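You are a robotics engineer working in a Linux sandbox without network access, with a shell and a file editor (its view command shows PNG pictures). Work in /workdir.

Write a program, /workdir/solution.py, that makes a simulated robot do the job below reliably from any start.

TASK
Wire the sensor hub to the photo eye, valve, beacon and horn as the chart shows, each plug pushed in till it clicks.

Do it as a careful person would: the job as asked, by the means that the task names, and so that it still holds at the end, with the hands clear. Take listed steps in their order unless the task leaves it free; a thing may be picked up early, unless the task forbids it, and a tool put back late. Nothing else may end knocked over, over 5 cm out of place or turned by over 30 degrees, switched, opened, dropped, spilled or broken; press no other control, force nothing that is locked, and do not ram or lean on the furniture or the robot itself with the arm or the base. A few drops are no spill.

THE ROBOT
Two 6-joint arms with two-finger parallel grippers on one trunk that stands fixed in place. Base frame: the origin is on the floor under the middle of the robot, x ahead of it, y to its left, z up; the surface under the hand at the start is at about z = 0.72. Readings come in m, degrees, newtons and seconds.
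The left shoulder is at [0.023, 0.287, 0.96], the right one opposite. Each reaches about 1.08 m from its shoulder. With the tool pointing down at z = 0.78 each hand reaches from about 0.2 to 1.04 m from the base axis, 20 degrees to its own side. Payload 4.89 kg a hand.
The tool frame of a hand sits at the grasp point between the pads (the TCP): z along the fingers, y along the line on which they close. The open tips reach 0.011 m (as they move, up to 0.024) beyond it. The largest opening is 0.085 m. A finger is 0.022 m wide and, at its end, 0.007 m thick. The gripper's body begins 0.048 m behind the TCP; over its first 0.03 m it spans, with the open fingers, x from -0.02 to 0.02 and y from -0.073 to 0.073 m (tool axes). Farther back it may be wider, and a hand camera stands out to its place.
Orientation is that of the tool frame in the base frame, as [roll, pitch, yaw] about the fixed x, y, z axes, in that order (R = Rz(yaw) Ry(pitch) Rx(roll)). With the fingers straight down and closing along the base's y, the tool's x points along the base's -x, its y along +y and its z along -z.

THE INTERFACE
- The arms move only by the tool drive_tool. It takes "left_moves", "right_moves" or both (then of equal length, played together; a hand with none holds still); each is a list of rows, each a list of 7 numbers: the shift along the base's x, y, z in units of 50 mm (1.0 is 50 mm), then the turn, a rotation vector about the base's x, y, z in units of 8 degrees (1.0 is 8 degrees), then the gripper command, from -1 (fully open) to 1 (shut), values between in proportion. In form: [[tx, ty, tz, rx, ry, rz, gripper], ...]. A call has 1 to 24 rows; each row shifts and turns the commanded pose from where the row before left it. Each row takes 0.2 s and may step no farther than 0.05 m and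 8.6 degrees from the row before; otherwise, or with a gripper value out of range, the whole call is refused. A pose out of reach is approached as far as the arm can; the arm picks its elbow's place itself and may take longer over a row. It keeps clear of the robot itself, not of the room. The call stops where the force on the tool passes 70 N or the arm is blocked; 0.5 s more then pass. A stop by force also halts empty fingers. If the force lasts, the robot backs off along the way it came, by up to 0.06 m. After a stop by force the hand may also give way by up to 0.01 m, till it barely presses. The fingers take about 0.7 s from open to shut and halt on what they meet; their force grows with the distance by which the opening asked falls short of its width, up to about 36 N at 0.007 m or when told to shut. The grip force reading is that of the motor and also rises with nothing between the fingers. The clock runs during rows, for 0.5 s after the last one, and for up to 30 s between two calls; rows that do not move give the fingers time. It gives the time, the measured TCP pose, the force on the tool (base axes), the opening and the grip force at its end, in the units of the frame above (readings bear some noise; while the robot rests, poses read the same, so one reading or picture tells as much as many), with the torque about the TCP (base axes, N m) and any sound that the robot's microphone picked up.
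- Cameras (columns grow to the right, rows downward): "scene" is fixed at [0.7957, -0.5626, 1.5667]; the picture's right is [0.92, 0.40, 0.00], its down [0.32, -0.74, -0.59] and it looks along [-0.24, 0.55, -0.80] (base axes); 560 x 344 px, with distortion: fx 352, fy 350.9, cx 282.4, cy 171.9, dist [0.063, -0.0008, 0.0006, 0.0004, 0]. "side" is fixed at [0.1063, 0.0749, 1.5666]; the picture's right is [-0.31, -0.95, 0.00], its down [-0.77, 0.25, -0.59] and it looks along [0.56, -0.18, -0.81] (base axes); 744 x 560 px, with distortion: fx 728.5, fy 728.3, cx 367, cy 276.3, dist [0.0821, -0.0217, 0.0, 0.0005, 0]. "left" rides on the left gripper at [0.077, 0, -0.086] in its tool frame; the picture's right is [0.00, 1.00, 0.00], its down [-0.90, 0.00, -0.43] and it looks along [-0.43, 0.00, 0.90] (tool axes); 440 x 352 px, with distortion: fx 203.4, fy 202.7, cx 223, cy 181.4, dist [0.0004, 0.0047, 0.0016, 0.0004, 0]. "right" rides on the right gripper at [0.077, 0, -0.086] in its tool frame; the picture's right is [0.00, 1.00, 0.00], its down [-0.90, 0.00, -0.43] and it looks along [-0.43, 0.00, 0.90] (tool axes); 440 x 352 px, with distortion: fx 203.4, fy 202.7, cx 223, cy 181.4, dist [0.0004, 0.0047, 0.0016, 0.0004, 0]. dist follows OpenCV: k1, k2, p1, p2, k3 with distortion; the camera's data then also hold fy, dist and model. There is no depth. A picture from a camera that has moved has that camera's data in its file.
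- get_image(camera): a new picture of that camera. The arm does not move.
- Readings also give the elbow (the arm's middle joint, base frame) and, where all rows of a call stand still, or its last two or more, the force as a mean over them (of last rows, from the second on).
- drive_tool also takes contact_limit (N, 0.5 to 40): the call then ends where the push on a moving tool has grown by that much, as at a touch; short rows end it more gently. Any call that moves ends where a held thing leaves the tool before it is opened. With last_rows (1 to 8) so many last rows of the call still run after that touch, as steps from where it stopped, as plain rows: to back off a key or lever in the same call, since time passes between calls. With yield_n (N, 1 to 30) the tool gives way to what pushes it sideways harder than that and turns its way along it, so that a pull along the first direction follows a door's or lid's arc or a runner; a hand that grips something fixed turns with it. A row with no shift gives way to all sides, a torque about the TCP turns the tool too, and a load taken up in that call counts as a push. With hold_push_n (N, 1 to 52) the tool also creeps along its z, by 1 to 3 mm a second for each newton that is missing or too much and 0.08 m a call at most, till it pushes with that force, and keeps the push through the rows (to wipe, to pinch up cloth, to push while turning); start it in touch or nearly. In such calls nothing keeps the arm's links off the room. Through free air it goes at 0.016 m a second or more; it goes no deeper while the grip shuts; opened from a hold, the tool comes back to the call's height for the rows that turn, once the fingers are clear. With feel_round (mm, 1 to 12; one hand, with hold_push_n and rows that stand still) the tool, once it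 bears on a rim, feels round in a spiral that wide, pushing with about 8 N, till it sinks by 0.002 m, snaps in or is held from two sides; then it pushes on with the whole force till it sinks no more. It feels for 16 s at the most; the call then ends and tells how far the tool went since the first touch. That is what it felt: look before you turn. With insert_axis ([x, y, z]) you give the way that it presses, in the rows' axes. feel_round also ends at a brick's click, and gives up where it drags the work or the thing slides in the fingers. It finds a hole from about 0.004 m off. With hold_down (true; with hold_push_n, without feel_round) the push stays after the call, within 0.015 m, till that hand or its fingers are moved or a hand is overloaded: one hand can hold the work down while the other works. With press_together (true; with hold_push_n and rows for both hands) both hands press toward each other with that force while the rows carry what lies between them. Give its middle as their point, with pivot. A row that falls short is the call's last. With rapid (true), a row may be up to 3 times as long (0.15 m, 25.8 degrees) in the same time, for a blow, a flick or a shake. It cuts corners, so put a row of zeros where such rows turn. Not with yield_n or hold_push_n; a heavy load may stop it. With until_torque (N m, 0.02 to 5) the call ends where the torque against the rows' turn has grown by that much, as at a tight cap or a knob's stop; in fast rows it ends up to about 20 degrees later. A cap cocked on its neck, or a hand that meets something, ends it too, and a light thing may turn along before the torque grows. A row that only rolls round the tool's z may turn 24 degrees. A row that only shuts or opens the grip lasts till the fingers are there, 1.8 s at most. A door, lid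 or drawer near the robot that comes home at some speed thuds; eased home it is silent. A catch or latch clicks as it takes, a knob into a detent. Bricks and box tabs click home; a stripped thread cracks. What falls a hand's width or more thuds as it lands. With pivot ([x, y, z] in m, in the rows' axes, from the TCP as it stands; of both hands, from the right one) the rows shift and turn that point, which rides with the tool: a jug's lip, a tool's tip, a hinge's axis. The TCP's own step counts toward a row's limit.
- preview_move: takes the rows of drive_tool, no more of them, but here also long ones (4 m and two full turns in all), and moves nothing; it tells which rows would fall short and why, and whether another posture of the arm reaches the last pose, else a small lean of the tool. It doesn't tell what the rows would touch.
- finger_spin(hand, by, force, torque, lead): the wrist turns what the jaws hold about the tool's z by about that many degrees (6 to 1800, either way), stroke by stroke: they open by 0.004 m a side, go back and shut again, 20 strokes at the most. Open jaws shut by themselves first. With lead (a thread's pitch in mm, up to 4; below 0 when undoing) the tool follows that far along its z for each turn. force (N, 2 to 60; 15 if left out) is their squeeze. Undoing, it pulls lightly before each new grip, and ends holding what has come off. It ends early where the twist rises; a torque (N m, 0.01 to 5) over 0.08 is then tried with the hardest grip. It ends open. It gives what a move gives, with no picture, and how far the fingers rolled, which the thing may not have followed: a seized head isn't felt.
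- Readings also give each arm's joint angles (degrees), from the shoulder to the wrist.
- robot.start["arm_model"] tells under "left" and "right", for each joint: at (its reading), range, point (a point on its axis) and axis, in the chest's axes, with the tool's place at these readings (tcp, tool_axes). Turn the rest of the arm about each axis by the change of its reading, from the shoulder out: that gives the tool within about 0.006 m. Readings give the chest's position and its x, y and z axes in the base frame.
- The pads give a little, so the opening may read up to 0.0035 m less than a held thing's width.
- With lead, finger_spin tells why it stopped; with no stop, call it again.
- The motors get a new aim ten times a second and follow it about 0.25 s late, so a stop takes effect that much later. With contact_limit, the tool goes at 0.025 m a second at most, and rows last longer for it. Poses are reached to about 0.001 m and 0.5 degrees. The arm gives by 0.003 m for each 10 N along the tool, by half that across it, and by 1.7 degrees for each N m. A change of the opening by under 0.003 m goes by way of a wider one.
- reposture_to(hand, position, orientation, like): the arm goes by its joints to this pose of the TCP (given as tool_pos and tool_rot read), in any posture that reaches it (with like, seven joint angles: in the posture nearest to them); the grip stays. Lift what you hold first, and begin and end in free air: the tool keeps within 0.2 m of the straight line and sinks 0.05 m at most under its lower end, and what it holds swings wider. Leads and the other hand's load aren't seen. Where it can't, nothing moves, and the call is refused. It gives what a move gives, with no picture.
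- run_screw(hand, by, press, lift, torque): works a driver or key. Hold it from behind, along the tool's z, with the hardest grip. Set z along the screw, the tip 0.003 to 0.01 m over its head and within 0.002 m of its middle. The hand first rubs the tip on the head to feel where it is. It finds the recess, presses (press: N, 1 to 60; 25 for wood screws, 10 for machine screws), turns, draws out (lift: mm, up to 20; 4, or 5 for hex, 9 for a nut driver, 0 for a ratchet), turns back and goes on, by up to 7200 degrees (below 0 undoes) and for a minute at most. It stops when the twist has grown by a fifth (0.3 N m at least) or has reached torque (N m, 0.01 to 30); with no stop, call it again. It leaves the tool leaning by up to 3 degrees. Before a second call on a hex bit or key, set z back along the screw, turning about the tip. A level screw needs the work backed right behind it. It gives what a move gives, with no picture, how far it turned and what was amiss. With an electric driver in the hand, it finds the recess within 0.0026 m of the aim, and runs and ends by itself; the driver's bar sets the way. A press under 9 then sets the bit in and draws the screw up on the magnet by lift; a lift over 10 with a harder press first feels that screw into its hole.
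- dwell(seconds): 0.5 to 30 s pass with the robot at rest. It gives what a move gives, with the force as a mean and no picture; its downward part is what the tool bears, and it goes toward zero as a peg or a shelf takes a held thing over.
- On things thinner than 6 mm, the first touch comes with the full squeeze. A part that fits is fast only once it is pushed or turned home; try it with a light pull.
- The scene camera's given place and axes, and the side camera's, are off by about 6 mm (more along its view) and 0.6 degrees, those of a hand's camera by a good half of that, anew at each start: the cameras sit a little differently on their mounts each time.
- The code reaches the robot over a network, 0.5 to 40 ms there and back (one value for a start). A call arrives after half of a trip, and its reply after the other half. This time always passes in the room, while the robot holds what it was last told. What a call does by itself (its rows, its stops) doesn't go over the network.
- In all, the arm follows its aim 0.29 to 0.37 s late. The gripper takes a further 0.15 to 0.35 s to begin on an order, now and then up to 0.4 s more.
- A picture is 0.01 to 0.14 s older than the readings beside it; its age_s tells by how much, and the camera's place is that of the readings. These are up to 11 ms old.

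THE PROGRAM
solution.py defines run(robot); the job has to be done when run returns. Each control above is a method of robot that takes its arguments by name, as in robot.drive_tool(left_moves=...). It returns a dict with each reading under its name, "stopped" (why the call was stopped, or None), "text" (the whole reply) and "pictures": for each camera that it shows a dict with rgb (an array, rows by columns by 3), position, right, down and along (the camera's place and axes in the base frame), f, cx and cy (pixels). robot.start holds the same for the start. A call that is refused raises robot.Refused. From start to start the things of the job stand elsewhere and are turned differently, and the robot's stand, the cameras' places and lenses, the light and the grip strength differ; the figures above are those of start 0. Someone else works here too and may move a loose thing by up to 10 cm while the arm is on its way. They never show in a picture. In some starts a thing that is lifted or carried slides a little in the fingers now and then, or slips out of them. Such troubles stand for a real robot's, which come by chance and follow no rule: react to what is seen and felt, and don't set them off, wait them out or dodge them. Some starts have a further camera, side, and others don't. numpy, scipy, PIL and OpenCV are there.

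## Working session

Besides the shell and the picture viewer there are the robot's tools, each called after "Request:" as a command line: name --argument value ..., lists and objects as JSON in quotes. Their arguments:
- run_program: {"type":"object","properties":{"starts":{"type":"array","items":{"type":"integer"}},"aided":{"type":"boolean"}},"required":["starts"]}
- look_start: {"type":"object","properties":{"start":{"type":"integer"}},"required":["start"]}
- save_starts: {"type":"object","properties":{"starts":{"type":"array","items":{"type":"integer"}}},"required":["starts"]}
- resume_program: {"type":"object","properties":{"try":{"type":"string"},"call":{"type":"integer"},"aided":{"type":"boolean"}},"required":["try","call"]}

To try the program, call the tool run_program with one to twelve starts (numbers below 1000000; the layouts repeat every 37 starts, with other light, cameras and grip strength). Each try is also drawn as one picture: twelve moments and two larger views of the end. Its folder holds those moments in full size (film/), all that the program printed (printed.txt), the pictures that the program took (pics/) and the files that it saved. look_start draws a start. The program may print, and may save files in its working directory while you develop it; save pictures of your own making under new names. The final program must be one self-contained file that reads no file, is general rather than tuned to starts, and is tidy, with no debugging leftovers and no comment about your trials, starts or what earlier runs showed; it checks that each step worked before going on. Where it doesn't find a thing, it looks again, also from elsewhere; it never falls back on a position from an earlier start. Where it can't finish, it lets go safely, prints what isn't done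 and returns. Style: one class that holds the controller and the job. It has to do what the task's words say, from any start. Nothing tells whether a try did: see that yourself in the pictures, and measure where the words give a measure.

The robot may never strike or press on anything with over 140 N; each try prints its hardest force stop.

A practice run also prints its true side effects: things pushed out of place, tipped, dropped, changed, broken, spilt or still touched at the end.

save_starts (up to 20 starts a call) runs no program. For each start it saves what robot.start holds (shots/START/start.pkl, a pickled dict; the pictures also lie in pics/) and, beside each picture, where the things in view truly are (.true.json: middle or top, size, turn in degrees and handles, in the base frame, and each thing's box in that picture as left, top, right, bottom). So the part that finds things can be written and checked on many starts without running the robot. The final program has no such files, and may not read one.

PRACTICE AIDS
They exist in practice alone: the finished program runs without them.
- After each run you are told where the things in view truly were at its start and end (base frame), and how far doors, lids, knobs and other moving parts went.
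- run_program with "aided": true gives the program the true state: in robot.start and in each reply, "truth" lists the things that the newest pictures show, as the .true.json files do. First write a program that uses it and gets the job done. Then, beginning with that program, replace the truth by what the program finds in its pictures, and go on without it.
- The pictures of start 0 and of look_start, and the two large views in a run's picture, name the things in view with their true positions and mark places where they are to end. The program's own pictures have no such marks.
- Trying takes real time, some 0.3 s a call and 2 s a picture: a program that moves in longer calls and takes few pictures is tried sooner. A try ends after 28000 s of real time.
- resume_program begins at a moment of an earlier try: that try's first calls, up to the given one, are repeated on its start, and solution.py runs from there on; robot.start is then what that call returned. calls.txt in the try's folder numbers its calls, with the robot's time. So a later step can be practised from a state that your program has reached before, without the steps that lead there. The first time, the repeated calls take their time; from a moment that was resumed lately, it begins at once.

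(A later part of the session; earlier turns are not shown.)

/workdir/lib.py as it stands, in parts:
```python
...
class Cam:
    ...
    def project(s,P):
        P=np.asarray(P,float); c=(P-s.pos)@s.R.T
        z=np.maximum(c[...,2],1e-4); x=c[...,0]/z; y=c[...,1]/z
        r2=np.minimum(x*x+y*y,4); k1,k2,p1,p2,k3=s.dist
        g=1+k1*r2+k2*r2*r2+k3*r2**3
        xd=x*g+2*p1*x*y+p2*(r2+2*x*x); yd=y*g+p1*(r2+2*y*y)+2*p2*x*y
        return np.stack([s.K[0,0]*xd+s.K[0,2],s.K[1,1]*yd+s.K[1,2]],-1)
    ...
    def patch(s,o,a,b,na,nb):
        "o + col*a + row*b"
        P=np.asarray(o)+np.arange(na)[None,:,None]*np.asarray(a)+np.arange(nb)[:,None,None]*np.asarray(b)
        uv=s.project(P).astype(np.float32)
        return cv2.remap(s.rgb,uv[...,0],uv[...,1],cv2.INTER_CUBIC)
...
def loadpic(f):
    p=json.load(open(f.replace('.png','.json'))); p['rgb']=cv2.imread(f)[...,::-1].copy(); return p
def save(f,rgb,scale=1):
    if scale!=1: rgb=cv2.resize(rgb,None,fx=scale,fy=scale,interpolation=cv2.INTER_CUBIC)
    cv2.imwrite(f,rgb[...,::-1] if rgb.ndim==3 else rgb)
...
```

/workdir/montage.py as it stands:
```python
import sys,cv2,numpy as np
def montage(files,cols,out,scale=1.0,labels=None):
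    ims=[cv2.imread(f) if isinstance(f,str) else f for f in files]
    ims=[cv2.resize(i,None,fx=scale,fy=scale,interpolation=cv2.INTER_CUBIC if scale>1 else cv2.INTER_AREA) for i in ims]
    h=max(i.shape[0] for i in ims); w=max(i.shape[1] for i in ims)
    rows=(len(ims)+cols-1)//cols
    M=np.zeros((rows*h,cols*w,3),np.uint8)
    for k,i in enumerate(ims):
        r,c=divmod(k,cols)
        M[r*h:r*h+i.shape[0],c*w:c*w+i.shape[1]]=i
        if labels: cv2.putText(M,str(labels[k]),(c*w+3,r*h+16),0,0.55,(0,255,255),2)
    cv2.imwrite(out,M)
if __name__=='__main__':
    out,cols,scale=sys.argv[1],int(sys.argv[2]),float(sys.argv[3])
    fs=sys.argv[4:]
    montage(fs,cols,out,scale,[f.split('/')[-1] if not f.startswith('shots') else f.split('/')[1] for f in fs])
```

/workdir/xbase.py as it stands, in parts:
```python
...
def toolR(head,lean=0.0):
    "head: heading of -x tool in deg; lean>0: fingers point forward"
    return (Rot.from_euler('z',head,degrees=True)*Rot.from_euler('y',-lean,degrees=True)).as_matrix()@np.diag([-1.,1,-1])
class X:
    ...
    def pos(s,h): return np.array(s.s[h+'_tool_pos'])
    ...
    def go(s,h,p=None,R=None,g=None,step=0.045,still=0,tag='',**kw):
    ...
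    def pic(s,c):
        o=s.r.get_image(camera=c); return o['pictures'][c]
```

```bash
cd /workdir; ls runs/003_start0 runs/003_start0/pics; cat runs/003_start0/printed.txt | cut -c1-200 | head -60; python3 montage.py v/m2.png 4 1 runs/003_start0/pics/*right.png
```

```text
runs/003_start0:
calls.txt
film
film.png
pics
printed.txt
solution.py

runs/003_start0/pics:
000_left.json
000_left.png
000_right.json
000_right.png
000_scene.json
000_scene.png
000_side.json
000_side.png
002_scene.json
002_scene.png
004_right.json
004_right.png
006_right.json
006_right.png
008_right.json
008_right.png
011_right.json
011_right.png
013_right.json
013_right.png
015_right.json
015_right.png
017_right.json
017_right.png
020_right.json
020_right.png
022_right.json
022_right.png
025_right.json
025_right.png
027_right.json
027_right.png
029_right.json
029_right.png
031_right.json
031_right.png
034_right.json
034_right.png
036_right.json
036_right.png
 t 2.3 [0.3504, 0.4509, 1.1003] [-179.8, 0.2, -180.0] F [0.6, 0.4, -0.5] T [0.0, -0.01, 0.04] w 0.0853 0.0 stop None pics [] ["left joints allow a turn about the tool's z of: [140.0, -200.0]"]
   err [0.4 0.9 0.3]
dict_keys(['stopped', 'text', 'taken', 'truth', 'pictures'])
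 t 4.2 [0.6355, -0.0755, 0.9188] [180.0, -0.1, -135.3] F [0.0, 0.4, 0.3] T [-0.01, 0.03, 0.02] w 0.0852 0.1 stop None pics [] ["right joints allow a turn about the tool's z of: [200.0, -150.0]"]
   err [-0.94  1.22 -1.2 ]
 t 5.4 [0.6373, -0.0775, 0.9215] [179.9, 25.3, -135.7] F [-0.6, -0.4, -0.2] T [0.02, -0.03, 0.03] w 0.0852 0.1 stop None pics [] ["right joints allow a turn about the tool's z of: [200.0, -140.0]"]
   err [ 0.86 -0.78  1.5 ]
 t 6.9 [0.6783, -0.0354, 0.7895] [-179.8, 24.6, -135.6] F [0.4, 0.2, -0.5] T [-0.04, 0.0, 0.02] w 0.0852 0.0 stop None pics [] ["right joints allow a turn about the tool's z of: [200.0, -150.0]"]
   err [-0.92 -0.74 -0.5 ]
 t 8.2 [0.6867, -0.0275, 0.7557] [179.8, 0.2, -135.3] F [0.3, 0.1, 0.7] T [-0.03, -0.01, -0.01] w 0.0852 0.0 stop None pics [] ["right joints allow a turn about the tool's z of: [190.0, -150.0]"]
   err [0.35 0.15 0.7 ]
 t 9.3 [0.6797, -0.0355, 0.8087] [-179.8, -0.1, -135.8] F [-0.6, -0.2, 0.1] T [0.02, -0.01, 0.02] w 0.0852 0.0 stop None pics [] ["right joints allow a turn about the tool's z of: [190.0, -150.0]"]
   err [ 0.48 -0.84 -1.3 ]
 t 11.0 [0.5383, 0.1074, 0.7886] [-180.0, 25.1, -135.3] F [0.3, -0.3, 0.0] T [-0.02, 0.02, -0.02] w 0.0852 0.0 stop None pics [] ["right joints allow a turn about the tool's z of: [180.0, -160.0]"]
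   err [-0.72 -0.54 -1.4 ]
 t 12.3 [0.5464, 0.116, 0.7564] [179.8, 0.0, -135.3] F [-0.4, -0.7, -0.5] T [0.02, -0.01, -0.01] w 0.0852 0.0 stop None pics [] ["right joints allow a turn about the tool's z of: [180.0, -160.0]"]
   err [0.25 1.05 1.4 ]
 t 13.3 [0.5392, 0.1082, 0.8105] [-179.8, 0.0, -135.8] F [0.0, 0.3, 0.2] T [-0.01, -0.04, -0.03] w 0.0852 0.1 stop None pics [] ["right joints allow a turn about the tool's z of: [180.0, -160.0]"]
   err [0.18 0.26 0.5 ]
 t 16.7 [0.8174, -0.1752, 0.7905] [-179.9, 24.9, -135.3] F [0.5, -0.2, 0.1] T [0.01, 0.02, -0.02] w 0.0852 0.1 stop None pics [] ["right joints allow a turn about the tool's z of: [210.0, -130.0]"]
   err [-2.02  2.06  0.5 ]
 t 18.8 [0.8281, -0.172, 0.7549] [179.8, 0.3, -135.4] F [0.1, 0.7, -0.5] T [0.02, 0.01, 0.02] w 0.0852 0.1 stop None pics [] ["right joints allow a turn about the tool's z of: [210.0, -130.0]"]
   err [ 1.55 -1.75 -0.1 ]
 t 19.9 [0.8193, -0.1777, 0.8093] [-179.9, -0.3, -135.4] F [-0.2, -0.4, 0.0] T [0.02, -0.02, 0.0] w 0.0852 0.0 stop None pics [] ["right joints allow a turn about the tool's z of: [210.0, -130.0]"]
   err [-0.12 -0.44 -0.7 ]
 t 22.6 [0.7031, -0.3046, 0.8072] [-179.9, 0.1, 144.8] F [0.1, -0.5, -0.8] T [0.02, -0.01, 0.0] w 0.0424 0.1 stop None pics [] ["right joints allow a turn about the tool's z of: [140.0, -200.0]"]
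   err [ 1.1 -0.6  0.2]
 t 23.6 [0.7036, -0.3035, 0.7669] [179.8, 0.1, 144.8] F [-0.7, -0.2, 0.4] T [0.01, 0.0, 0.01] w 0.0424 0.0 stop None pics [] ["right joints allow a turn about the tool's z of: [140.0, -200.0]"]
   err [ 1.6  0.5 -0.1]
 t 25.1 [0.7006, -0.3044, 0.7475] [179.8, 0.1, 144.8] F [-0.1, -0.2, -0.4] T [0.01, 0.04, 0.0] w 0.0303 0.0 stop None pics [] ["right joints allow a turn about the tool's z of: [140.0, -200.0]"]
   err [-1.4 -0.4  0.5]
 t 26.3 [0.7017, -0.3038, 0.7435] [179.9, 0.0, 144.8] F [0.5, -0.1, 0.3] T [-0.01, 0.03, -0.01] w 0.0303 0.1 stop stopped in row 1 (right hand): the force on the tool changed by as much as was asked; 
   err [-0.3  0.2 26.5]
dict_keys(['stopped', 'text', 'clock', 'left_tool_pos', 'left_tool_rot', 'left_wrist_force', 'left_wrist_torque', 'left_width', 'left_grip_force', 'left_joint angles', 'left_elbow', 'right_tool_pos', 
clock: 26.3
left_tool_pos: [0.3505, 0.4512, 1.1003]
left_tool_rot: [-180.0, 0.0, 180.0]
left_wrist_force: [0.7, 0.3, -0.1]
left_wrist_torque: [0.0, 0.01, 0.0]
left_width: 0.0853
left_grip_force: 0.0
left_joint angles: [-33.4, -33.0, 0.0, 119.2, 86.2, 90.0, -33.4]
left_elbow: [-0.1279, 0.2894, 1.3156]
right_tool_pos: [0.7017, -0.3038, 0.7435]
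right_tool_rot: [179.9, 0.0, 144.8]
right_wrist_force: [0.5, -0.1, 0.3]
right_wrist_torque: [-0.01, 0.03, -0.01]
right_width: 0.0303
right_grip_force: 0.1
right_joint angles: [-1.6, 41.1, 0.0, 97.7, 138.9, 89.9, 33.6]
right_elbow: [0.3406, -0.4243, 1.2804]
right joints allow a turn about the tool's z of: [140.0, -200.0]
chest position: [0.0, 0.0, 0.9601]
chest axes: [[1.0, 0.0, 0.0], [0.0, 1.0, 0.0], [0.0, 0.0, 1.0]]
stopped in row 1 (right hand): the force on the tool changed by as much as was asked; the commanded pose now lies on the row's line, as far along as the tool got
```

View /workdir/v/m2.png

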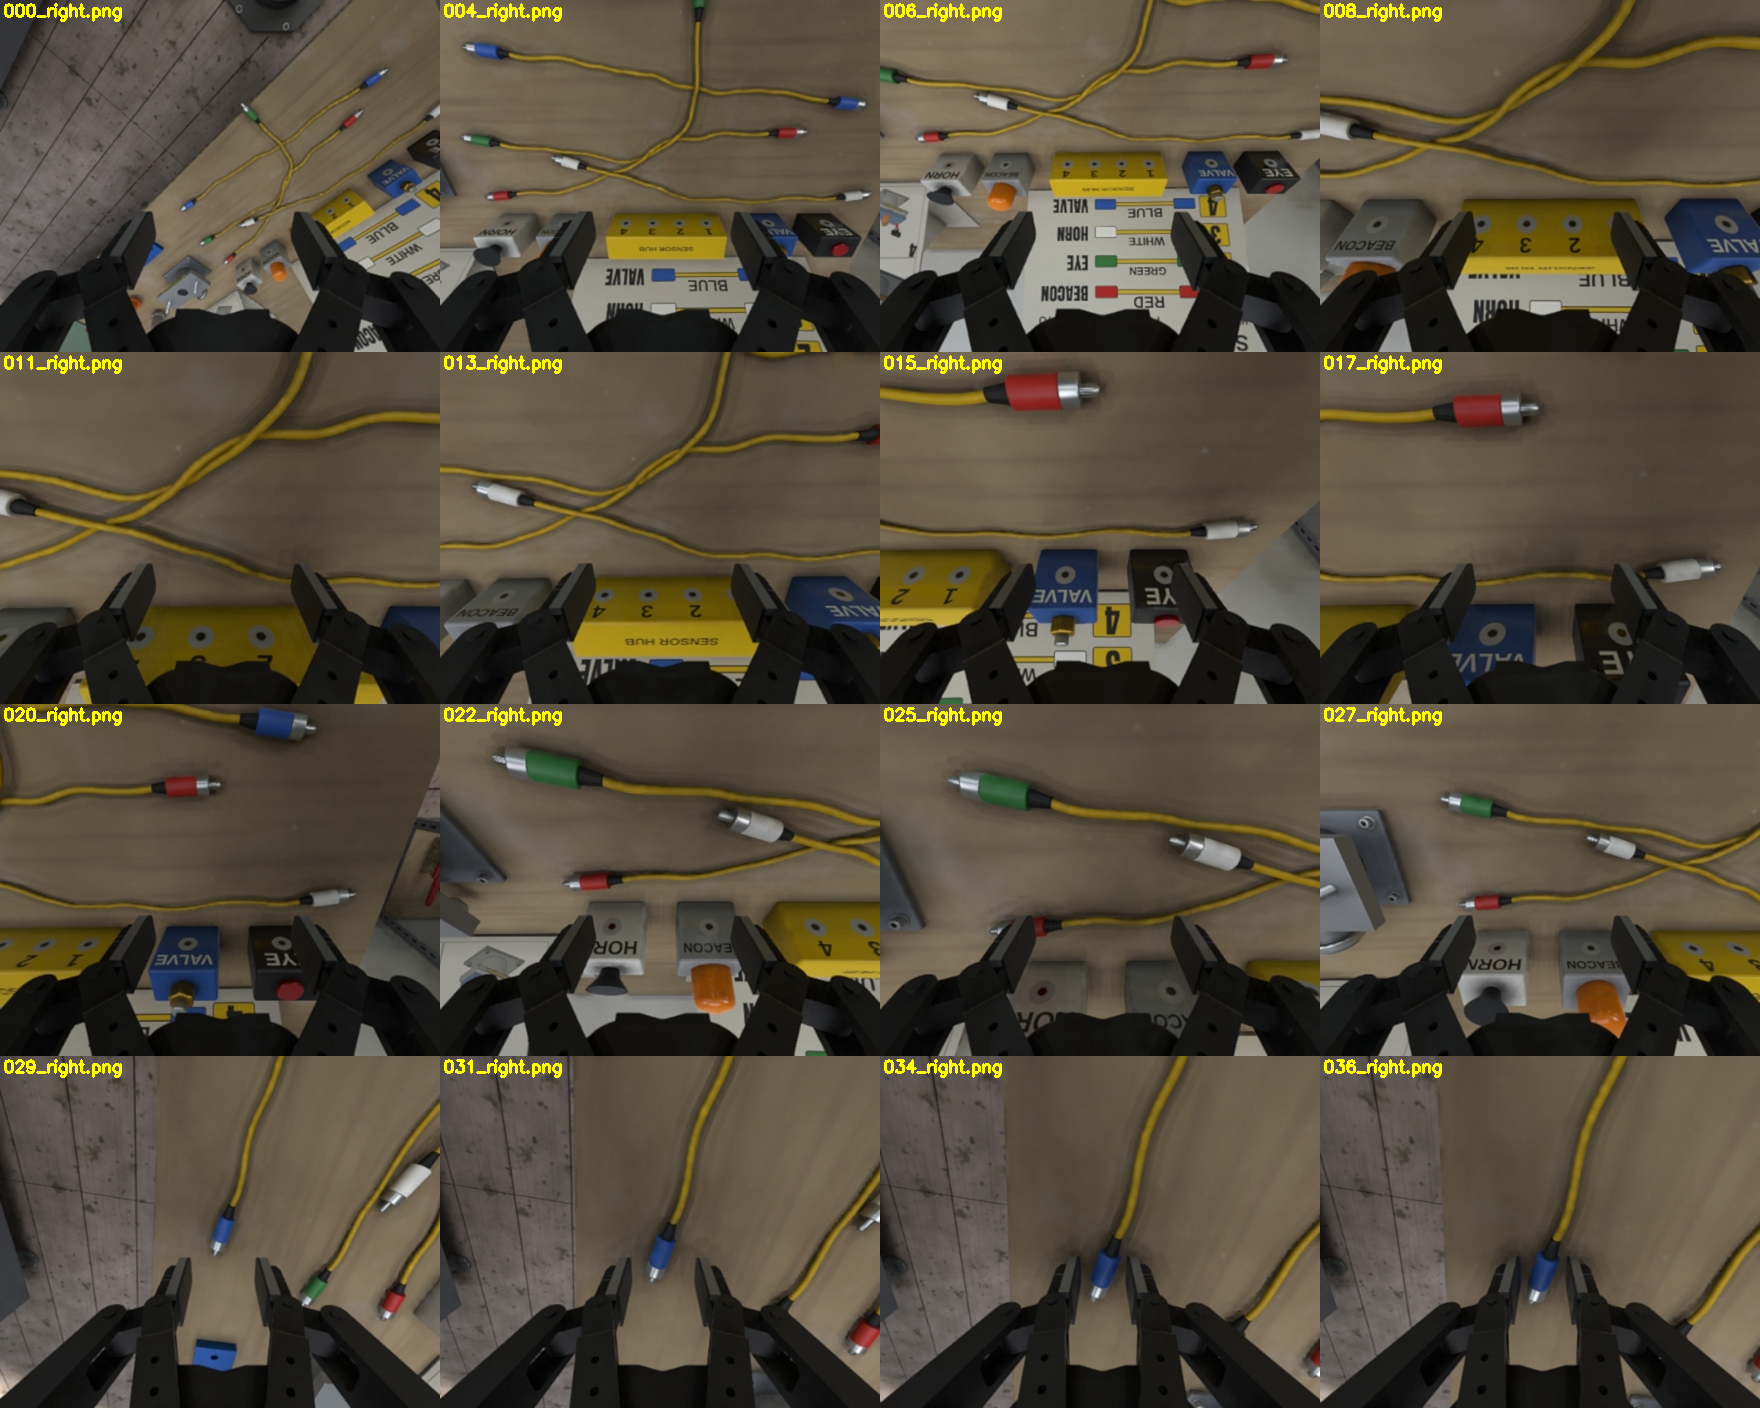

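```bash
cd /workdir; python3 - <<'E'
from lib import *
import glob
O=np.array([.722,.0074,.72]); u=np.array([.701,-.713,0]); n=np.array([.713,.701,0]); Z=np.array([0,0,1.])
ims=[]
for k in ['004','006','008','013','015','020','022','027']:
    c=Cam(loadpic(f'runs/003_start0/pics/{k}_right.png'))
    r=0.0004
    im=c.patch(O-0.32*u+0.09*Z,u*r,-Z*r,1600,250)
    for a in range(-300,301,50): cv2.line(im,(int((a+320)/.4),238),(int((a+320)/.4),250),(255,255,255))
    cv2.line(im,(0,225),(1600,225),(0,255,0))
    ims.append(im[50:])
save('v/z.png',np.vstack(ims))
E
```

```text
(no output)
```

View /workdir/v/z.png

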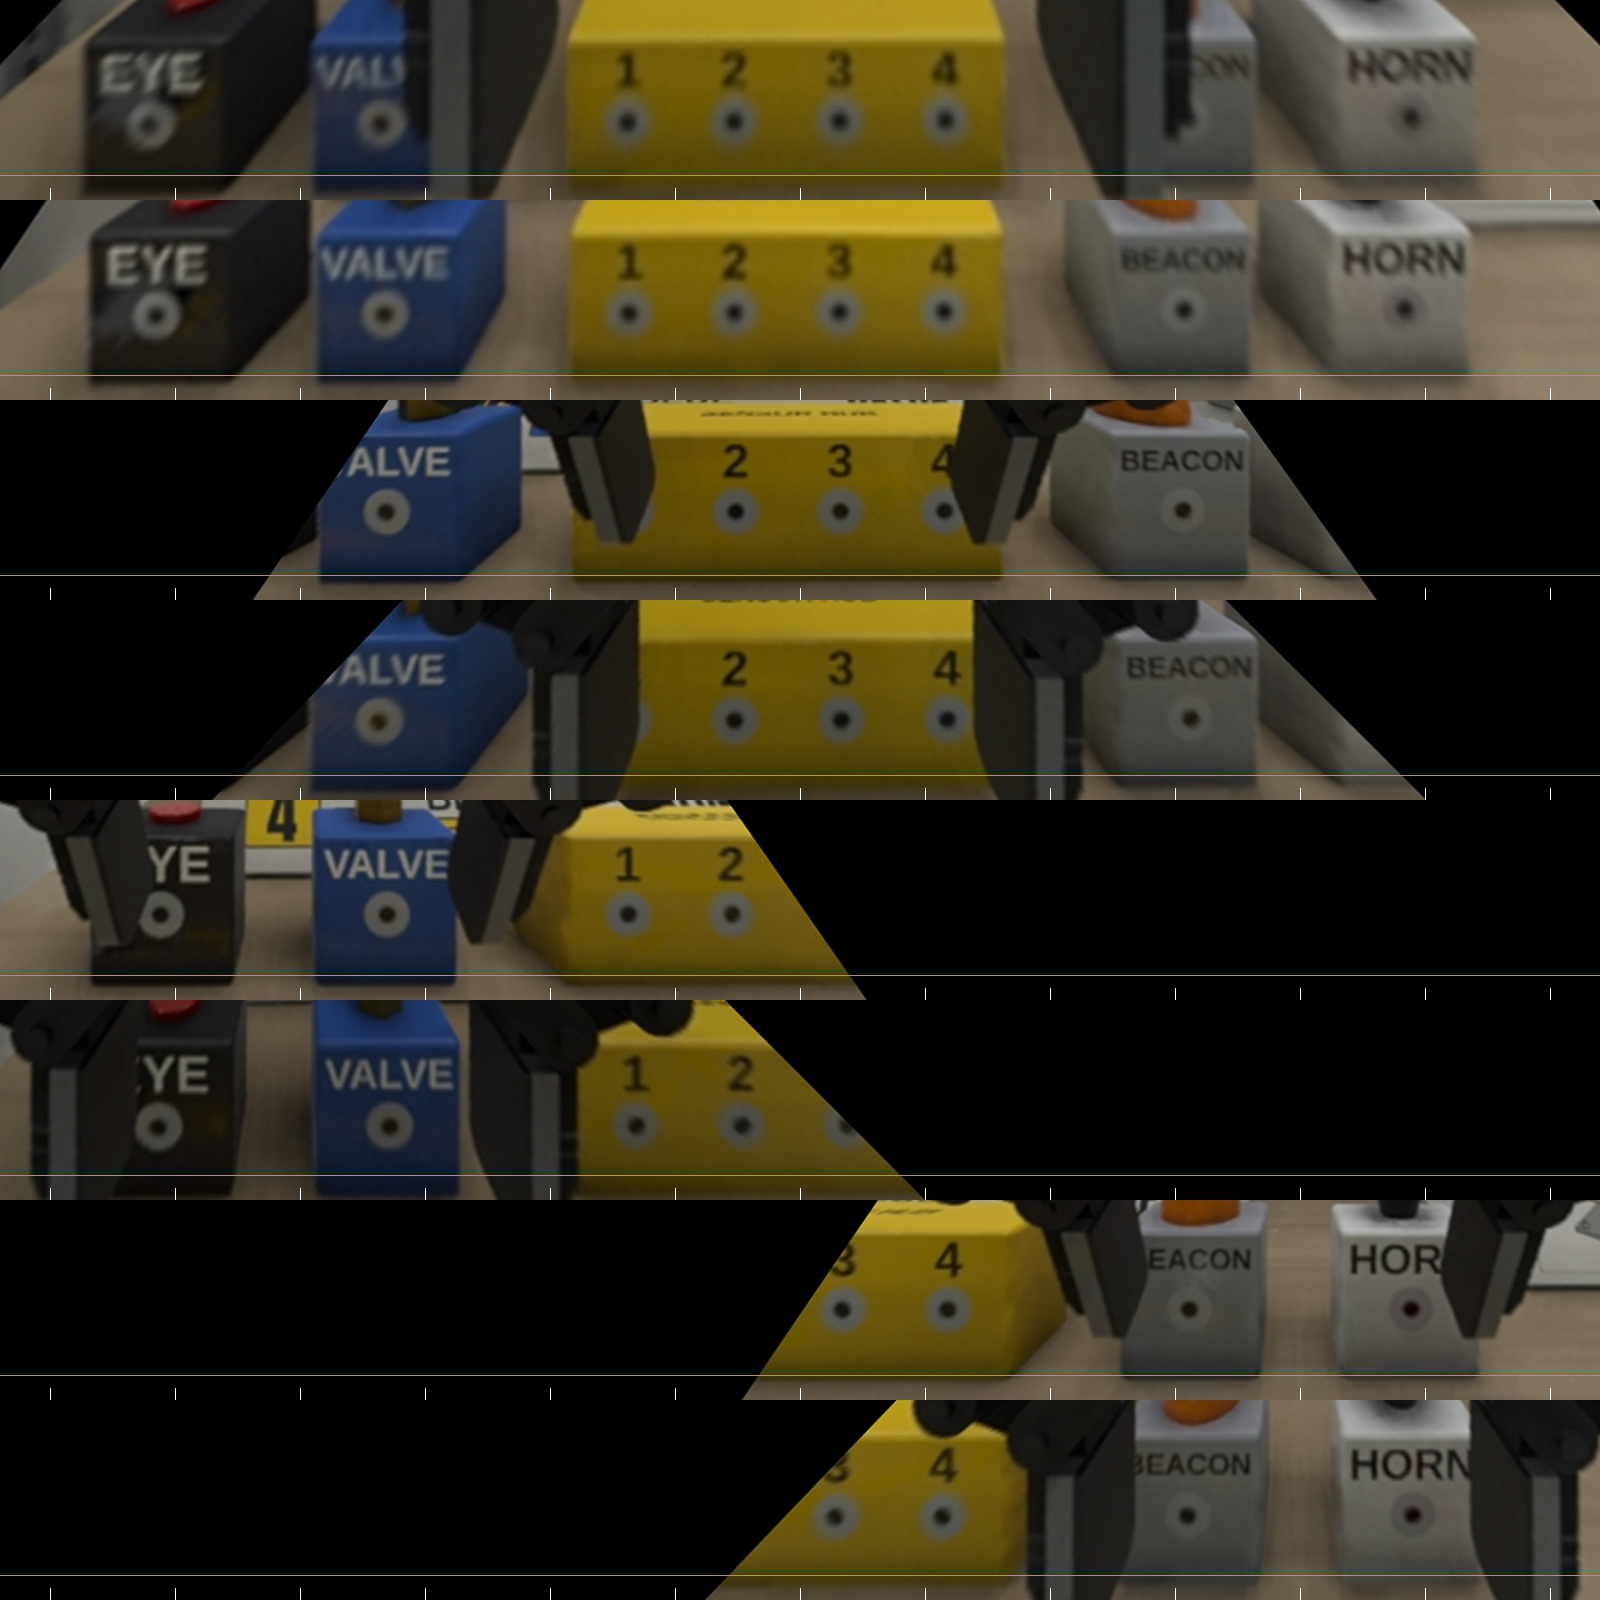

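```bash
cd /workdir; cat > ba0.py <<'E'
from lib import *
from scipy.optimize import least_squares
O=np.array([.722,.0074,.72]); u=np.array([.701,-.713,0]); n=np.array([.713,.701,0]); Z=np.array([0,0,1.])
O=O-0.0056*u-0.003*n
offs=np.array([-.25,-.16,-.063,-.021,.021,.063,.16,.25])
vis={'004':[0,1,2,3,4,5,7],'006':range(8),'008':[1,3,4,6],'011':[3,4],'013':[1,3,4,6],'015':[1,2,3],'017':[1],'020':[1,2,3],'022':[4,5,6,7],'025':[6,7],'027':[5,6,7]}
r=.0004
yy,xx=np.mgrid[-20:21,-20:21]*r; rr=np.hypot(xx,yy)
ker=np.clip((.0035-rr)/.001+.5,0,1); ring=((rr>.005)&(rr<.0078))*1.
ker=(ring/ring.sum()-ker/ker.sum()).astype(np.float32)
obs=[];cams={}
for k,v in vis.items():
    c=cams[k]=Cam(loadpic(f'runs/003_start0/pics/{k}_right.png'))
    for j in v:
        o=O+offs[j]*u+.027*Z-40*r*u+40*r*Z
        im=c.patch(o,u*r,-Z*r,81,81).astype(np.float32).mean(2)
        sc=cv2.filter2D(np.log(im+8),-1,ker); sc[:20]=sc[-20:]=0; sc[:,:20]=sc[:,-20:]=0
        y,x=np.unravel_index(sc.argmax(),sc.shape)
        dx=.5*(sc[y,x-1]-sc[y,x+1])/(sc[y,x-1]+sc[y,x+1]-2*sc[y,x]); dy=.5*(sc[y-1,x]-sc[y+1,x])/(sc[y-1,x]+sc[y+1,x]-2*sc[y,x])
        P=o+(x+dx)*r*u-(y+dy)*r*Z
        obs.append((k,j,c.project(P),sc.max()))
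import copy
def mod(c,p):
    c=copy.copy(c); c.pos=c.pos+p[:3]@c.R; c.R=Rot.from_rotvec(p[3:6]).as_matrix()@c.R; return c
def res(p,w=1):
    P=p[6:].reshape(-1,3)
    return np.r_[np.concatenate([mod(cams[k],p).project(P[j])-uv for k,j,uv,_ in obs])/.15,p[:3]/.003*w,p[3:6]/.006*w]
for w in (1000,1):
    p0=np.r_[np.zeros(6),(O+offs[:,None]*u+.027*Z).ravel()]
    s=least_squares(res,p0,args=(w,),x_scale=.001)
    print(s.x[:3]*1000,np.degrees(s.x[3:6]),np.sqrt((s.fun[:-6]**2).mean())*.15)
    P=s.x[6:].reshape(-1,3); print(P); print(np.c_[(P-O)@u,(P-O)@n]*1000)
    print(np.sqrt(np.diag(np.linalg.inv(s.jac.T@s.jac)))[:12]*1000)
for o,e in zip(obs,s.fun[:-6].reshape(-1,2)*.15): print(o,e)
E
python3 ba0.py; cat runs/003_start0/pics/036_right.json; cat runs/003_start0/calls.txt | head -20 | cut -c1-200
```

```text
[ 0.     -0.0005 -0.0035] [0.     0.0001 0.0001] 0.8663838980378489
[[ 0.5412  0.2137  0.7287]
 [ 0.6044  0.1234  0.7447]
 [ 0.6724  0.0554  0.7442]
 [ 0.7032  0.0259  0.7437]
 [ 0.7325 -0.0049  0.7451]
 [ 0.7624 -0.0344  0.7453]
 [ 0.8308 -0.1027  0.7445]
 [ 0.8939 -0.1666  0.7446]]
[[-268.252    18.6624]
 [-159.554     0.468 ]
 [ -63.3998    1.2545]
 [ -20.7543    2.5386]
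 [  21.7171    1.9142]
 [  63.7023    2.5107]
 [ 160.3782    3.4538]
 [ 250.1777    3.5668]]
[0.003  0.003  0.003  0.006  0.006  0.006  0.2497 2.5351 1.8564 0.0651 0.0891 0.0759]
[ 2.4872  0.8918 -5.5955] [0.2043 0.1584 0.2059] 0.2518855543684772
[[ 0.5372  0.2298  0.7213]
 [ 0.6018  0.1239  0.7498]
 [ 0.6706  0.0555  0.7494]
 [ 0.7004  0.0259  0.7495]
 [ 0.7299 -0.0043  0.7501]
 [ 0.7595 -0.034   0.7501]
 [ 0.828  -0.1027  0.7503]
 [ 0.8919 -0.1661  0.7501]]
[[-282.4788   27.1584]
 [-161.7422   -1.0349]
 [ -64.7149    0.0337]
 [ -22.7064    0.5882]
 [  19.4821    0.4099]
 [  61.41      0.6833]
 [ 158.4049    1.4381]
 [ 248.4031    2.5373]]
[2.8803 0.2343 0.1276 0.503  0.4936 0.2887 2.0253 3.3111 1.9866 2.0093 2.0624 0.2203]
('004', 0, array([385.1755, 226.6918]), np.float32(0.5585137)) [ 1.052  -0.3959]
('004', 1, array([327.8368, 222.6159]), np.float32(0.5339263)) [ 0.0685 -0.1344]
('004', 2, array([265.7547, 222.5849]), np.float32(0.56999373)) [-0.0373 -0.2177]
('004', 3, array([238.8826, 222.6135]), np.float32(0.58951473)) [ 0.0711 -0.1122]
('004', 4, array([212.1776, 222.6171]), np.float32(0.59290004)) [-0.0833 -0.1639]
('004', 5, array([185.4632, 222.6753]), np.float32(0.5804621)) [-0.0517 -0.2834]
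('004', 7, array([ 66.8484, 223.0179]), np.float32(0.49086994)) [-0.1659 -0.2245]
('006', 0, array([390.2422, 162.383 ]), np.float32(0.6200813)) [-1.038   0.0343]
('006', 1, array([331.0411, 162.6999]), np.float32(0.59944093)) [0.208 0.065]
('006', 2, array([268.0399, 163.0904]), np.float32(0.60172087)) [ 0.1931 -0.0401]
('006', 3, array([240.977 , 163.3252]), np.float32(0.5835707)) [0.2077 0.0348]
('006', 4, array([213.9437, 163.539 ]), np.float32(0.6039439)) [0.1576 0.032 ]
('006', 5, array([187.0545, 163.7572]), np.float32(0.6129062)) [ 0.1781 -0.0705]
('006', 6, array([125.2703, 164.3007]), np.float32(0.6255885)) [ 0.059  -0.0615]
('006', 7, array([ 68.2292, 164.7833]), np.float32(0.5589996)) [ 0.1031 -0.0424]
('008', 1, array([406.0729, 223.6614]), np.float32(0.7896999)) [ 0.1239 -0.0038]
('008', 3, array([251.9796, 223.2794]), np.float32(0.88303703)) [ 0.0996 -0.2208]
('008', 4, array([206.2218, 223.3539]), np.float32(0.79209185)) [ 0.062  -0.0532]
('008', 6, array([ 56.8574, 223.8208]), np.float32(0.7454479)) [-0.1412 -0.277 ]
('011', 3, array([260.5458, 283.7419]), np.float32(0.9209021)) [-0.1111 -0.4348]
('011', 4, array([200.3022, 283.9595]), np.float32(0.89272106)) [-0.1054 -0.2671]
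('013', 1, array([400.1381, 241.6307]), np.float32(0.6187978)) [-0.2224  0.0519]
('013', 3, array([252.0156, 241.9853]), np.float32(0.8116724)) [0.1174 0.214 ]
('013', 4, array([208.0021, 242.2586]), np.float32(0.803475)) [0.0788 0.173 ]
('013', 6, array([ 63.8265, 243.485 ]), np.float32(0.63684684)) [0.0576 0.078 ]
('015', 1, array([184.782 , 222.1827]), np.float32(0.80165184)) [-0.1242  0.1469]
('015', 2, array([ 79.1686, 222.5002]), np.float32(0.7760948)) [-0.1206 -0.2645]
('015', 3, array([ 33.2081, 222.7312]), np.float32(0.6947794)) [-0.0662 -0.0772]
('017', 1, array([172.139 , 280.6906]), np.float32(0.8184656)) [ 0.0216 -0.3505]
('020', 1, array([187.375 , 239.0042]), np.float32(0.76437426)) [0.0263 0.4426]
('020', 2, array([ 87.3866, 239.7516]), np.float32(0.6854397)) [0.0334 0.4345]
('020', 3, array([ 44.2347, 240.1979]), np.float32(0.6229137)) [-0.163  0.726]
('022', 4, array([421.8316, 222.8642]), np.float32(0.7943946)) [-0.0447  0.3438]
('022', 5, array([374.9377, 222.5843]), np.float32(0.75951046)) [0.1014 0.141 ]
('022', 6, array([268.7338, 222.2134]), np.float32(0.7925352)) [0.2254 0.2152]
('022', 7, array([171.4864, 222.0601]), np.float32(0.9602151)) [0.1865 0.069 ]
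('025', 6, array([290.5815, 286.5269]), np.float32(0.7309583)) [-0.1462 -0.0901]
('025', 7, array([161.9255, 287.0029]), np.float32(0.9387253)) [-0.0828 -0.1884]
('027', 5, array([372.5532, 243.8043]), np.float32(0.702767)) [-0.1838  0.1176]
('027', 6, array([270.4307, 243.6082]), np.float32(0.7702082)) [0.0169 0.1976]
('027', 7, array([176.9643, 243.6068]), np.float32(0.8724628)) [-0.0429  0.3197]
{"position": [0.6383, -0.2605, 0.8296], "right": [0.5767, 0.817, 0.0023], "down": [0.7365, -0.5211, 0.4312], "along": [0.3535, -0.247, -0.9023], "f": 203.4, "cx": 223.0, "cy": 181.4, "fy": 202.7, "dist": [0.0004, 0.0047, 0.0016, 0.0004, 0], "model": "radial", "age_s": 0.124}1 2.3 s drive_tool
2 2.3 s get_image
3 4.2 s drive_tool
4 4.2 s get_image
5 5.4 s drive_tool
6 5.5 s get_image
7 6.9 s drive_tool
8 7.0 s get_image
9 8.2 s drive_tool
10 8.2 s get_image
11 9.3 s drive_tool
12 9.3 s get_image
13 11.0 s drive_tool
14 11.0 s get_image
15 12.3 s drive_tool
16 12.3 s get_image
17 13.3 s drive_tool
18 13.4 s get_image
19 16.7 s drive_tool
20 16.7 s get_image
```

```bash
cd /workdir; cat >> lib.py <<'E'
import copy
def mod(c,p):
    c=copy.copy(c); p=np.array(p); c.pos=c.pos+p[:3]@c.R; c.R=Rot.from_rotvec(p[3:6]).as_matrix()@c.R; return c
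CAL0=np.r_[np.array([2.49,.89,-5.6])/1000,np.radians([.204,.158,.206])]
E
python3 - <<'E'
from lib import *
ims=[]
for k,P,a in [('015',(.503,.033),137),('017',(.503,.033),137),('020',(.503,.033),137),('022',(.812,-.264),-59),('025',(.753,-.157),-65),('029',(.702,-.304),-52),('036',(.702,-.304),-52),('004',(.702,-.304),-52),('017',(.483,.194),143),('004',(.483,.194),143)]:
    c=mod(Cam(loadpic(f'runs/003_start0/pics/{k}_right.png')),CAL0)
    t=np.array([np.cos(np.radians(a)),np.sin(np.radians(a)),0]); s=np.array([t[1],-t[0],0]); r=.000125
    im=c.patch(np.r_[P,.727]-.05*t-.0175*s,t*r,s*r,800,280)
    for x in range(0,801,40): cv2.line(im,(x,265 if x%80 else 250),(x,280),(255,255,255))
    cv2.drawMarker(im,(400,140),(255,0,255))
    ims.append(im)
save('v/z.png',np.hstack([np.vstack(ims[:5]),np.vstack(ims[5:])]))
E
```

```text
(no output)
```

View /workdir/v/z.png

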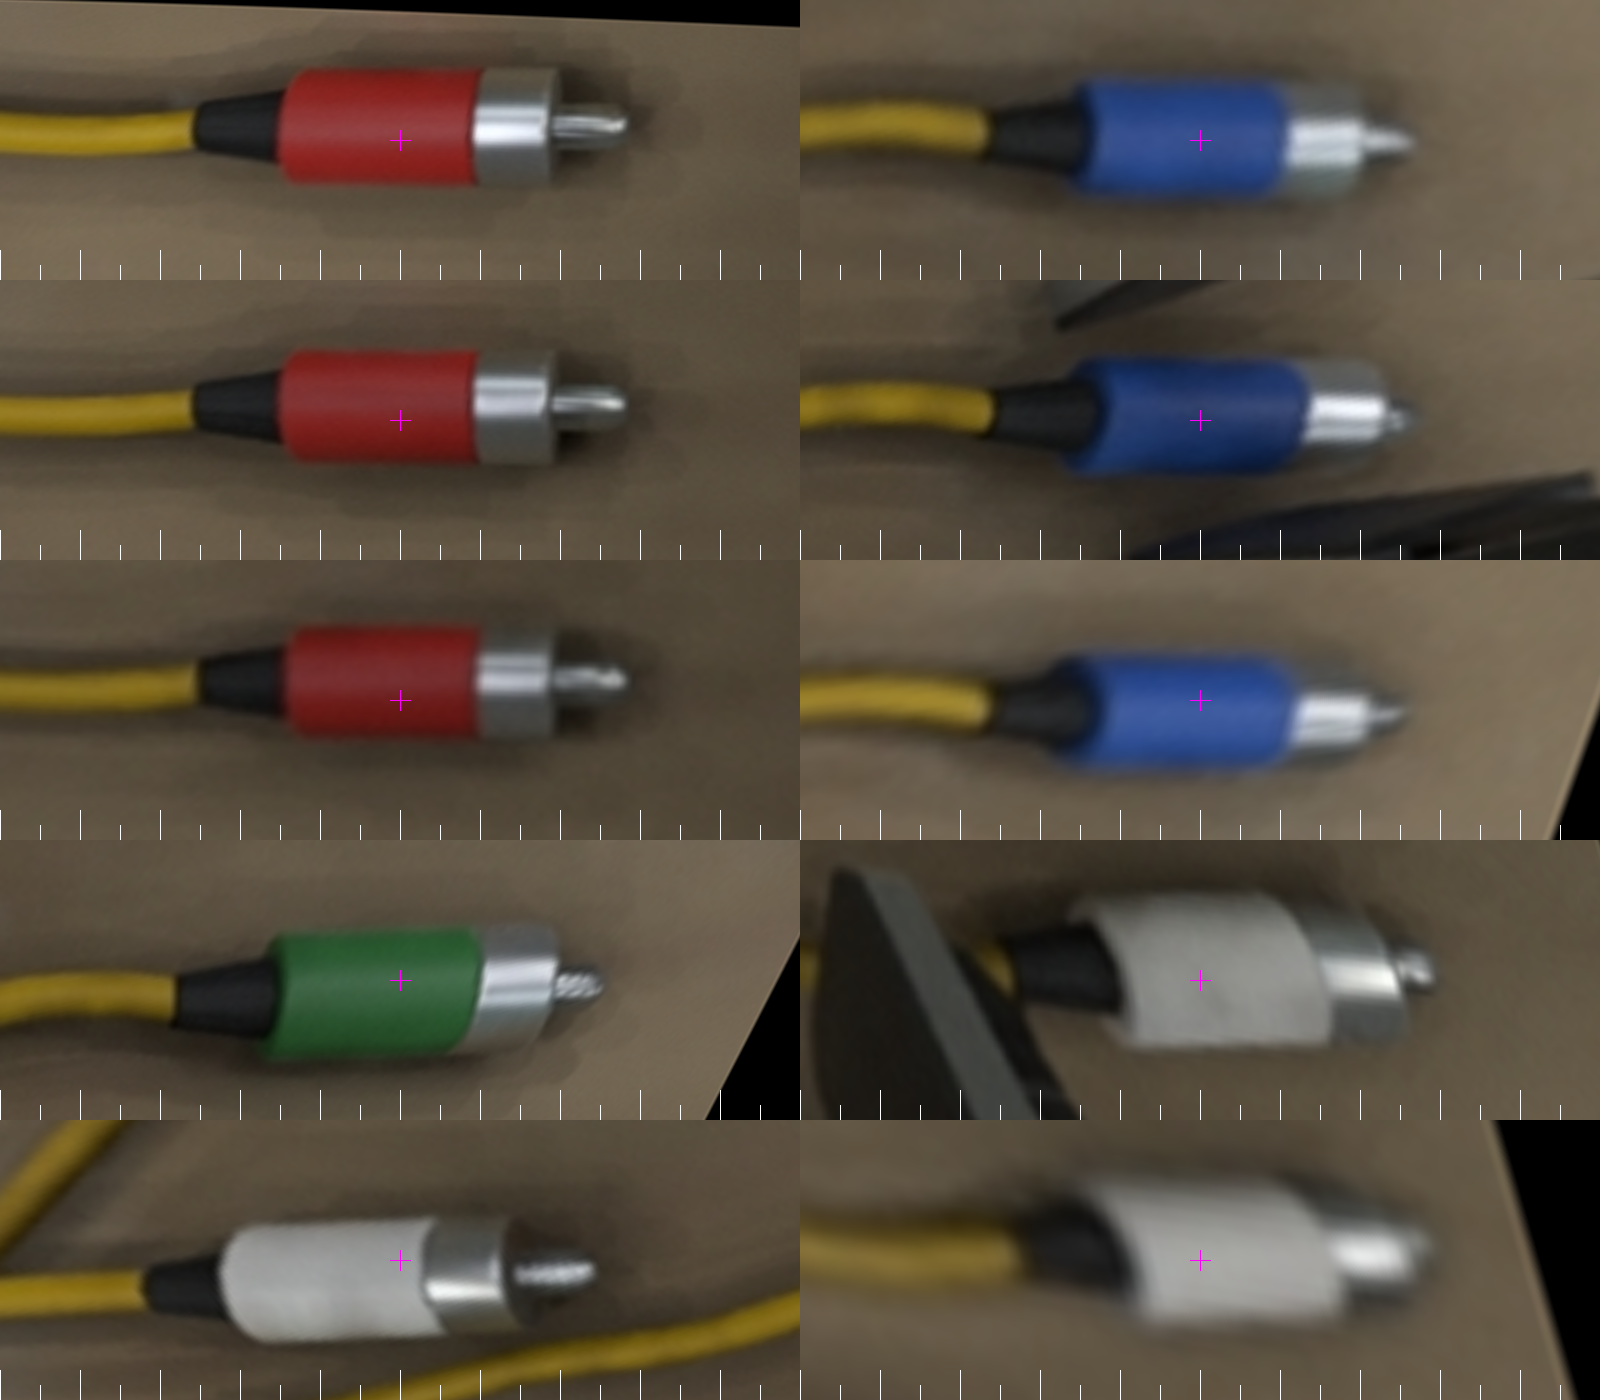

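```bash
cd /workdir; cat >> xbase.py <<'E'
    def fine(s,h,p,R=None,**kw):
        o=s.go(h,p,R,**kw)
        for i in range(3):
            if np.linalg.norm(s.pos(h)-p)<.0004: break
            o=s.go(h,p,R,still=1,tag='fine')
        return o
def hv(a): return np.array([np.cos(np.radians(a)),np.sin(np.radians(a)),0])
Z=np.array([0,0,1.])
E
cat xbase.py > solution.py; cat >> solution.py <<'E'
def run(robot):
    x=X(robot); h='right'
    hd=45.
    x.go('left',[0.35,0.45,1.1])
    P=np.array([.702,-.304,.7455]); ph=-52
    P=P-0.004*hv(ph)
    x.go(h,P+0.05*Z,toolR(ph),g=0.3,still=2)
    x.fine(h,P+0.015*Z,toolR(ph)); x.pic(h)
    x.fine(h,P,toolR(ph)); x.pic(h)
    x.go(h,g=1.); x.pic(h)
    x.go(h,P+0.03*Z,still=2); x.pic(h)
    x.go(h,P+0.07*Z,still=2); x.pic(h)
    S=np.array([.7613,-.0358,.7685]); n=hv(hd)
    x.go(h,S-0.06*n+.04*Z,toolR(hd),step=.02,still=2); x.pic(h); x.pic('side')
    x.fine(h,S-0.045*n,toolR(hd),still=2); x.pic(h)
    x.fine(h,S-0.035*n,toolR(hd),still=2); x.pic(h)
    for i in range(12):
        x.go(h,x.pos(h)+0.0015*n,still=2,tag=f'push{i}')
        if i%3==0: x.pic(h)
        if np.linalg.norm(x.s['right_wrist_force'])>25: break
    x.pic(h); x.pic('side')
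E
```

```text
(no output)
```

Request:
run_program --starts '[0]' --aided true

```text
start 0: the program ran to its end; ended at 43 s after 48 calls; force stops 0; side effects: sh blue lead a is still touched; picture: runs/004_start0/film.png
truly, at the start (base frame, m): lead with red plugs middle [0.688, -0.087, 0.724]; red plug middle [0.503, 0.033, 0.727], turned -133.0 degrees; red plug middle [0.877, -0.202, 0.727], turned -130.0 degrees; lead with green plugs middle [0.662, -0.129, 0.725]; green plug middle [0.812, -0.264, 0.727], turned -149.0 degrees; green plug middle [0.49, -0.167, 0.727], turned -49.0 degrees; lead with white plugs middle [0.637, 0.034, 0.724]; white plug middle [0.483, 0.194, 0.727], turned 53.0 degrees; white plug middle [0.753, -0.157, 0.728], turned 13.0 degrees; lead with blue plugs middle [0.567, -0.125, 0.723]; blue plug middle [0.702, -0.304, 0.727], turned 55.0 degrees; blue plug middle [0.429, 0.053, 0.727], turned 25.0 degrees; wiring chart middle [0.819, 0.184, 0.853], turned -44.0 degrees
truly, at the end (base frame, m): lead with red plugs middle [0.687, -0.089, 0.724]; red plug middle [0.501, 0.031, 0.727], turned -133.0 degrees; red plug middle [0.877, -0.204, 0.727], turned -127.0 degrees; lead with green plugs middle [0.662, -0.123, 0.725]; green plug middle [0.812, -0.263, 0.727], turned -153.0 degrees; green plug middle [0.473, -0.138, 0.727], turned -55.0 degrees; lead with white plugs middle [0.637, 0.033, 0.724]; white plug middle [0.483, 0.193, 0.727], turned 52.0 degrees; white plug middle [0.755, -0.157, 0.728], turned -3.0 degrees; lead with blue plugs middle [0.566, -0.067, 0.729]; blue plug middle [0.75, -0.046, 0.75], turned -33.0 degrees; blue plug middle [0.414, 0.072, 0.727], turned -149.0 degrees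; wiring chart middle [0.819, 0.184, 0.853], turned -44.0 degrees; clamp plate middle [0.877, -0.453, 0.726], turned -45.0 degrees
stop None pics [] ["right joints allow a turn about the tool's z of: [200.0, -140.0]"]
   err [ 0.9393 -0.5607  0.3   ]
push2 t 31.9 [0.74, -0.0571, 0.7676] [-179.7, 0.1, -135.1] F [0.7, 0.8, 0.2] T [0.02, 0.01, 0.03] w 0.0144 36.2 stop None pics [] ["right joints allow a turn about the tool's z of: [200.0, -140.0]"]
   err [-0.4607  0.3393 -0.3   ]
push3 t 33.1 [0.7413, -0.0565, 0.7678] [-179.7, 0.1, -135.1] F [-0.2, 0.2, -0.6] T [0.0, -0.01, 0.0] w 0.0144 35.8 stop None pics [] ["right joints allow a turn about the tool's z of: [200.0, -140.0]"]
   err [ 0.2393 -0.4607  0.2   ]
push4 t 34.4 [0.7415, -0.0548, 0.7685] [-179.8, 0.1, -135.0] F [-2.9, -0.2, 0.3] T [0.03, 0.04, 0.08] w 0.0144 36.0 stop None pics [] ["right joints allow a turn about the tool's z of: [200.0, -140.0]"]
   err [-0.8607  0.6393  0.7   ]
push5 t 35.6 [0.7422, -0.054, 0.7683] [-179.7, 0.0, -135.1] F [-2.9, -2.2, 1.2] T [0.0, 0.02, 0.01] w 0.0144 35.8 stop None pics [] ["right joints allow a turn about the tool's z of: [200.0, -140.0]"]
   err [-0.3607 -0.2607 -0.2   ]
push6 t 36.9 [0.7425, -0.0538, 0.7684] [-179.8, -0.1, -135.0] F [-6.3, -2.0, 1.3] T [-0.01, 0.08, 0.07] w 0.0144 35.7 stop None pics [] ["right joints allow a turn about the tool's z of: [200.0, -140.0]"]
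   err [-0.7607 -0.8607  0.1   ]
push7 t 38.1 [0.7434, -0.0527, 0.7684] [-179.8, -0.2, -135.1] F [-6.0, -3.1, 1.6] T [0.01, 0.09, 0.06] w 0.0144 36.4 stop None pics [] ["right joints allow a turn about the tool's z of: [200.0, -140.0]"]
   err [-0.1607  0.0393  0.    ]
push8 t 39.4 [0.7442, -0.052, 0.7685] [-179.9, -0.3, -134.9] F [-9.2, -4.6, 2.4] T [-0.05, 0.12, 0.09] w 0.0144 35.6 stop None pics [] ["right joints allow a turn about the tool's z of: [200.0, -140.0]"]
   err [-0.2607 -0.3607  0.1   ]
push9 t 40.6 [0.7446, -0.0516, 0.7686] [-179.8, -0.4, -135.0] F [-10.7, -6.3, 3.3] T [-0.06, 0.14, 0.09] w 0.0144 35.4 stop None pics [] ["right joints allow a turn about the tool's z of: [200.0, -140.0]"]
   err [-0.6607 -0.6607  0.1   ]
push10 t 41.9 [0.7466, -0.0497, 0.7684] [-179.9, -0.3, -135.0] F [-8.3, -3.4, 3.1] T [-0.03, 0.11, 0.1] w 0.0144 35.8 stop None pics [] ["right joints allow a turn about the tool's z of: [200.0, -140.0]", 'heard: snap']
   err [ 0.9393  0.8393 -0.2   ]
push11 t 43.1 [0.7474, -0.0487, 0.7684] [-179.8, -0.3, -135.0] F [-9.4, -5.0, 1.8] T [-0.07, 0.12, 0.06] w 0.0144 35.7 stop None pics [] ["right joints allow a turn about the tool's z of: [200.0, -140.0]"]
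   err [-0.2607 -0.0607  0.    ]
```

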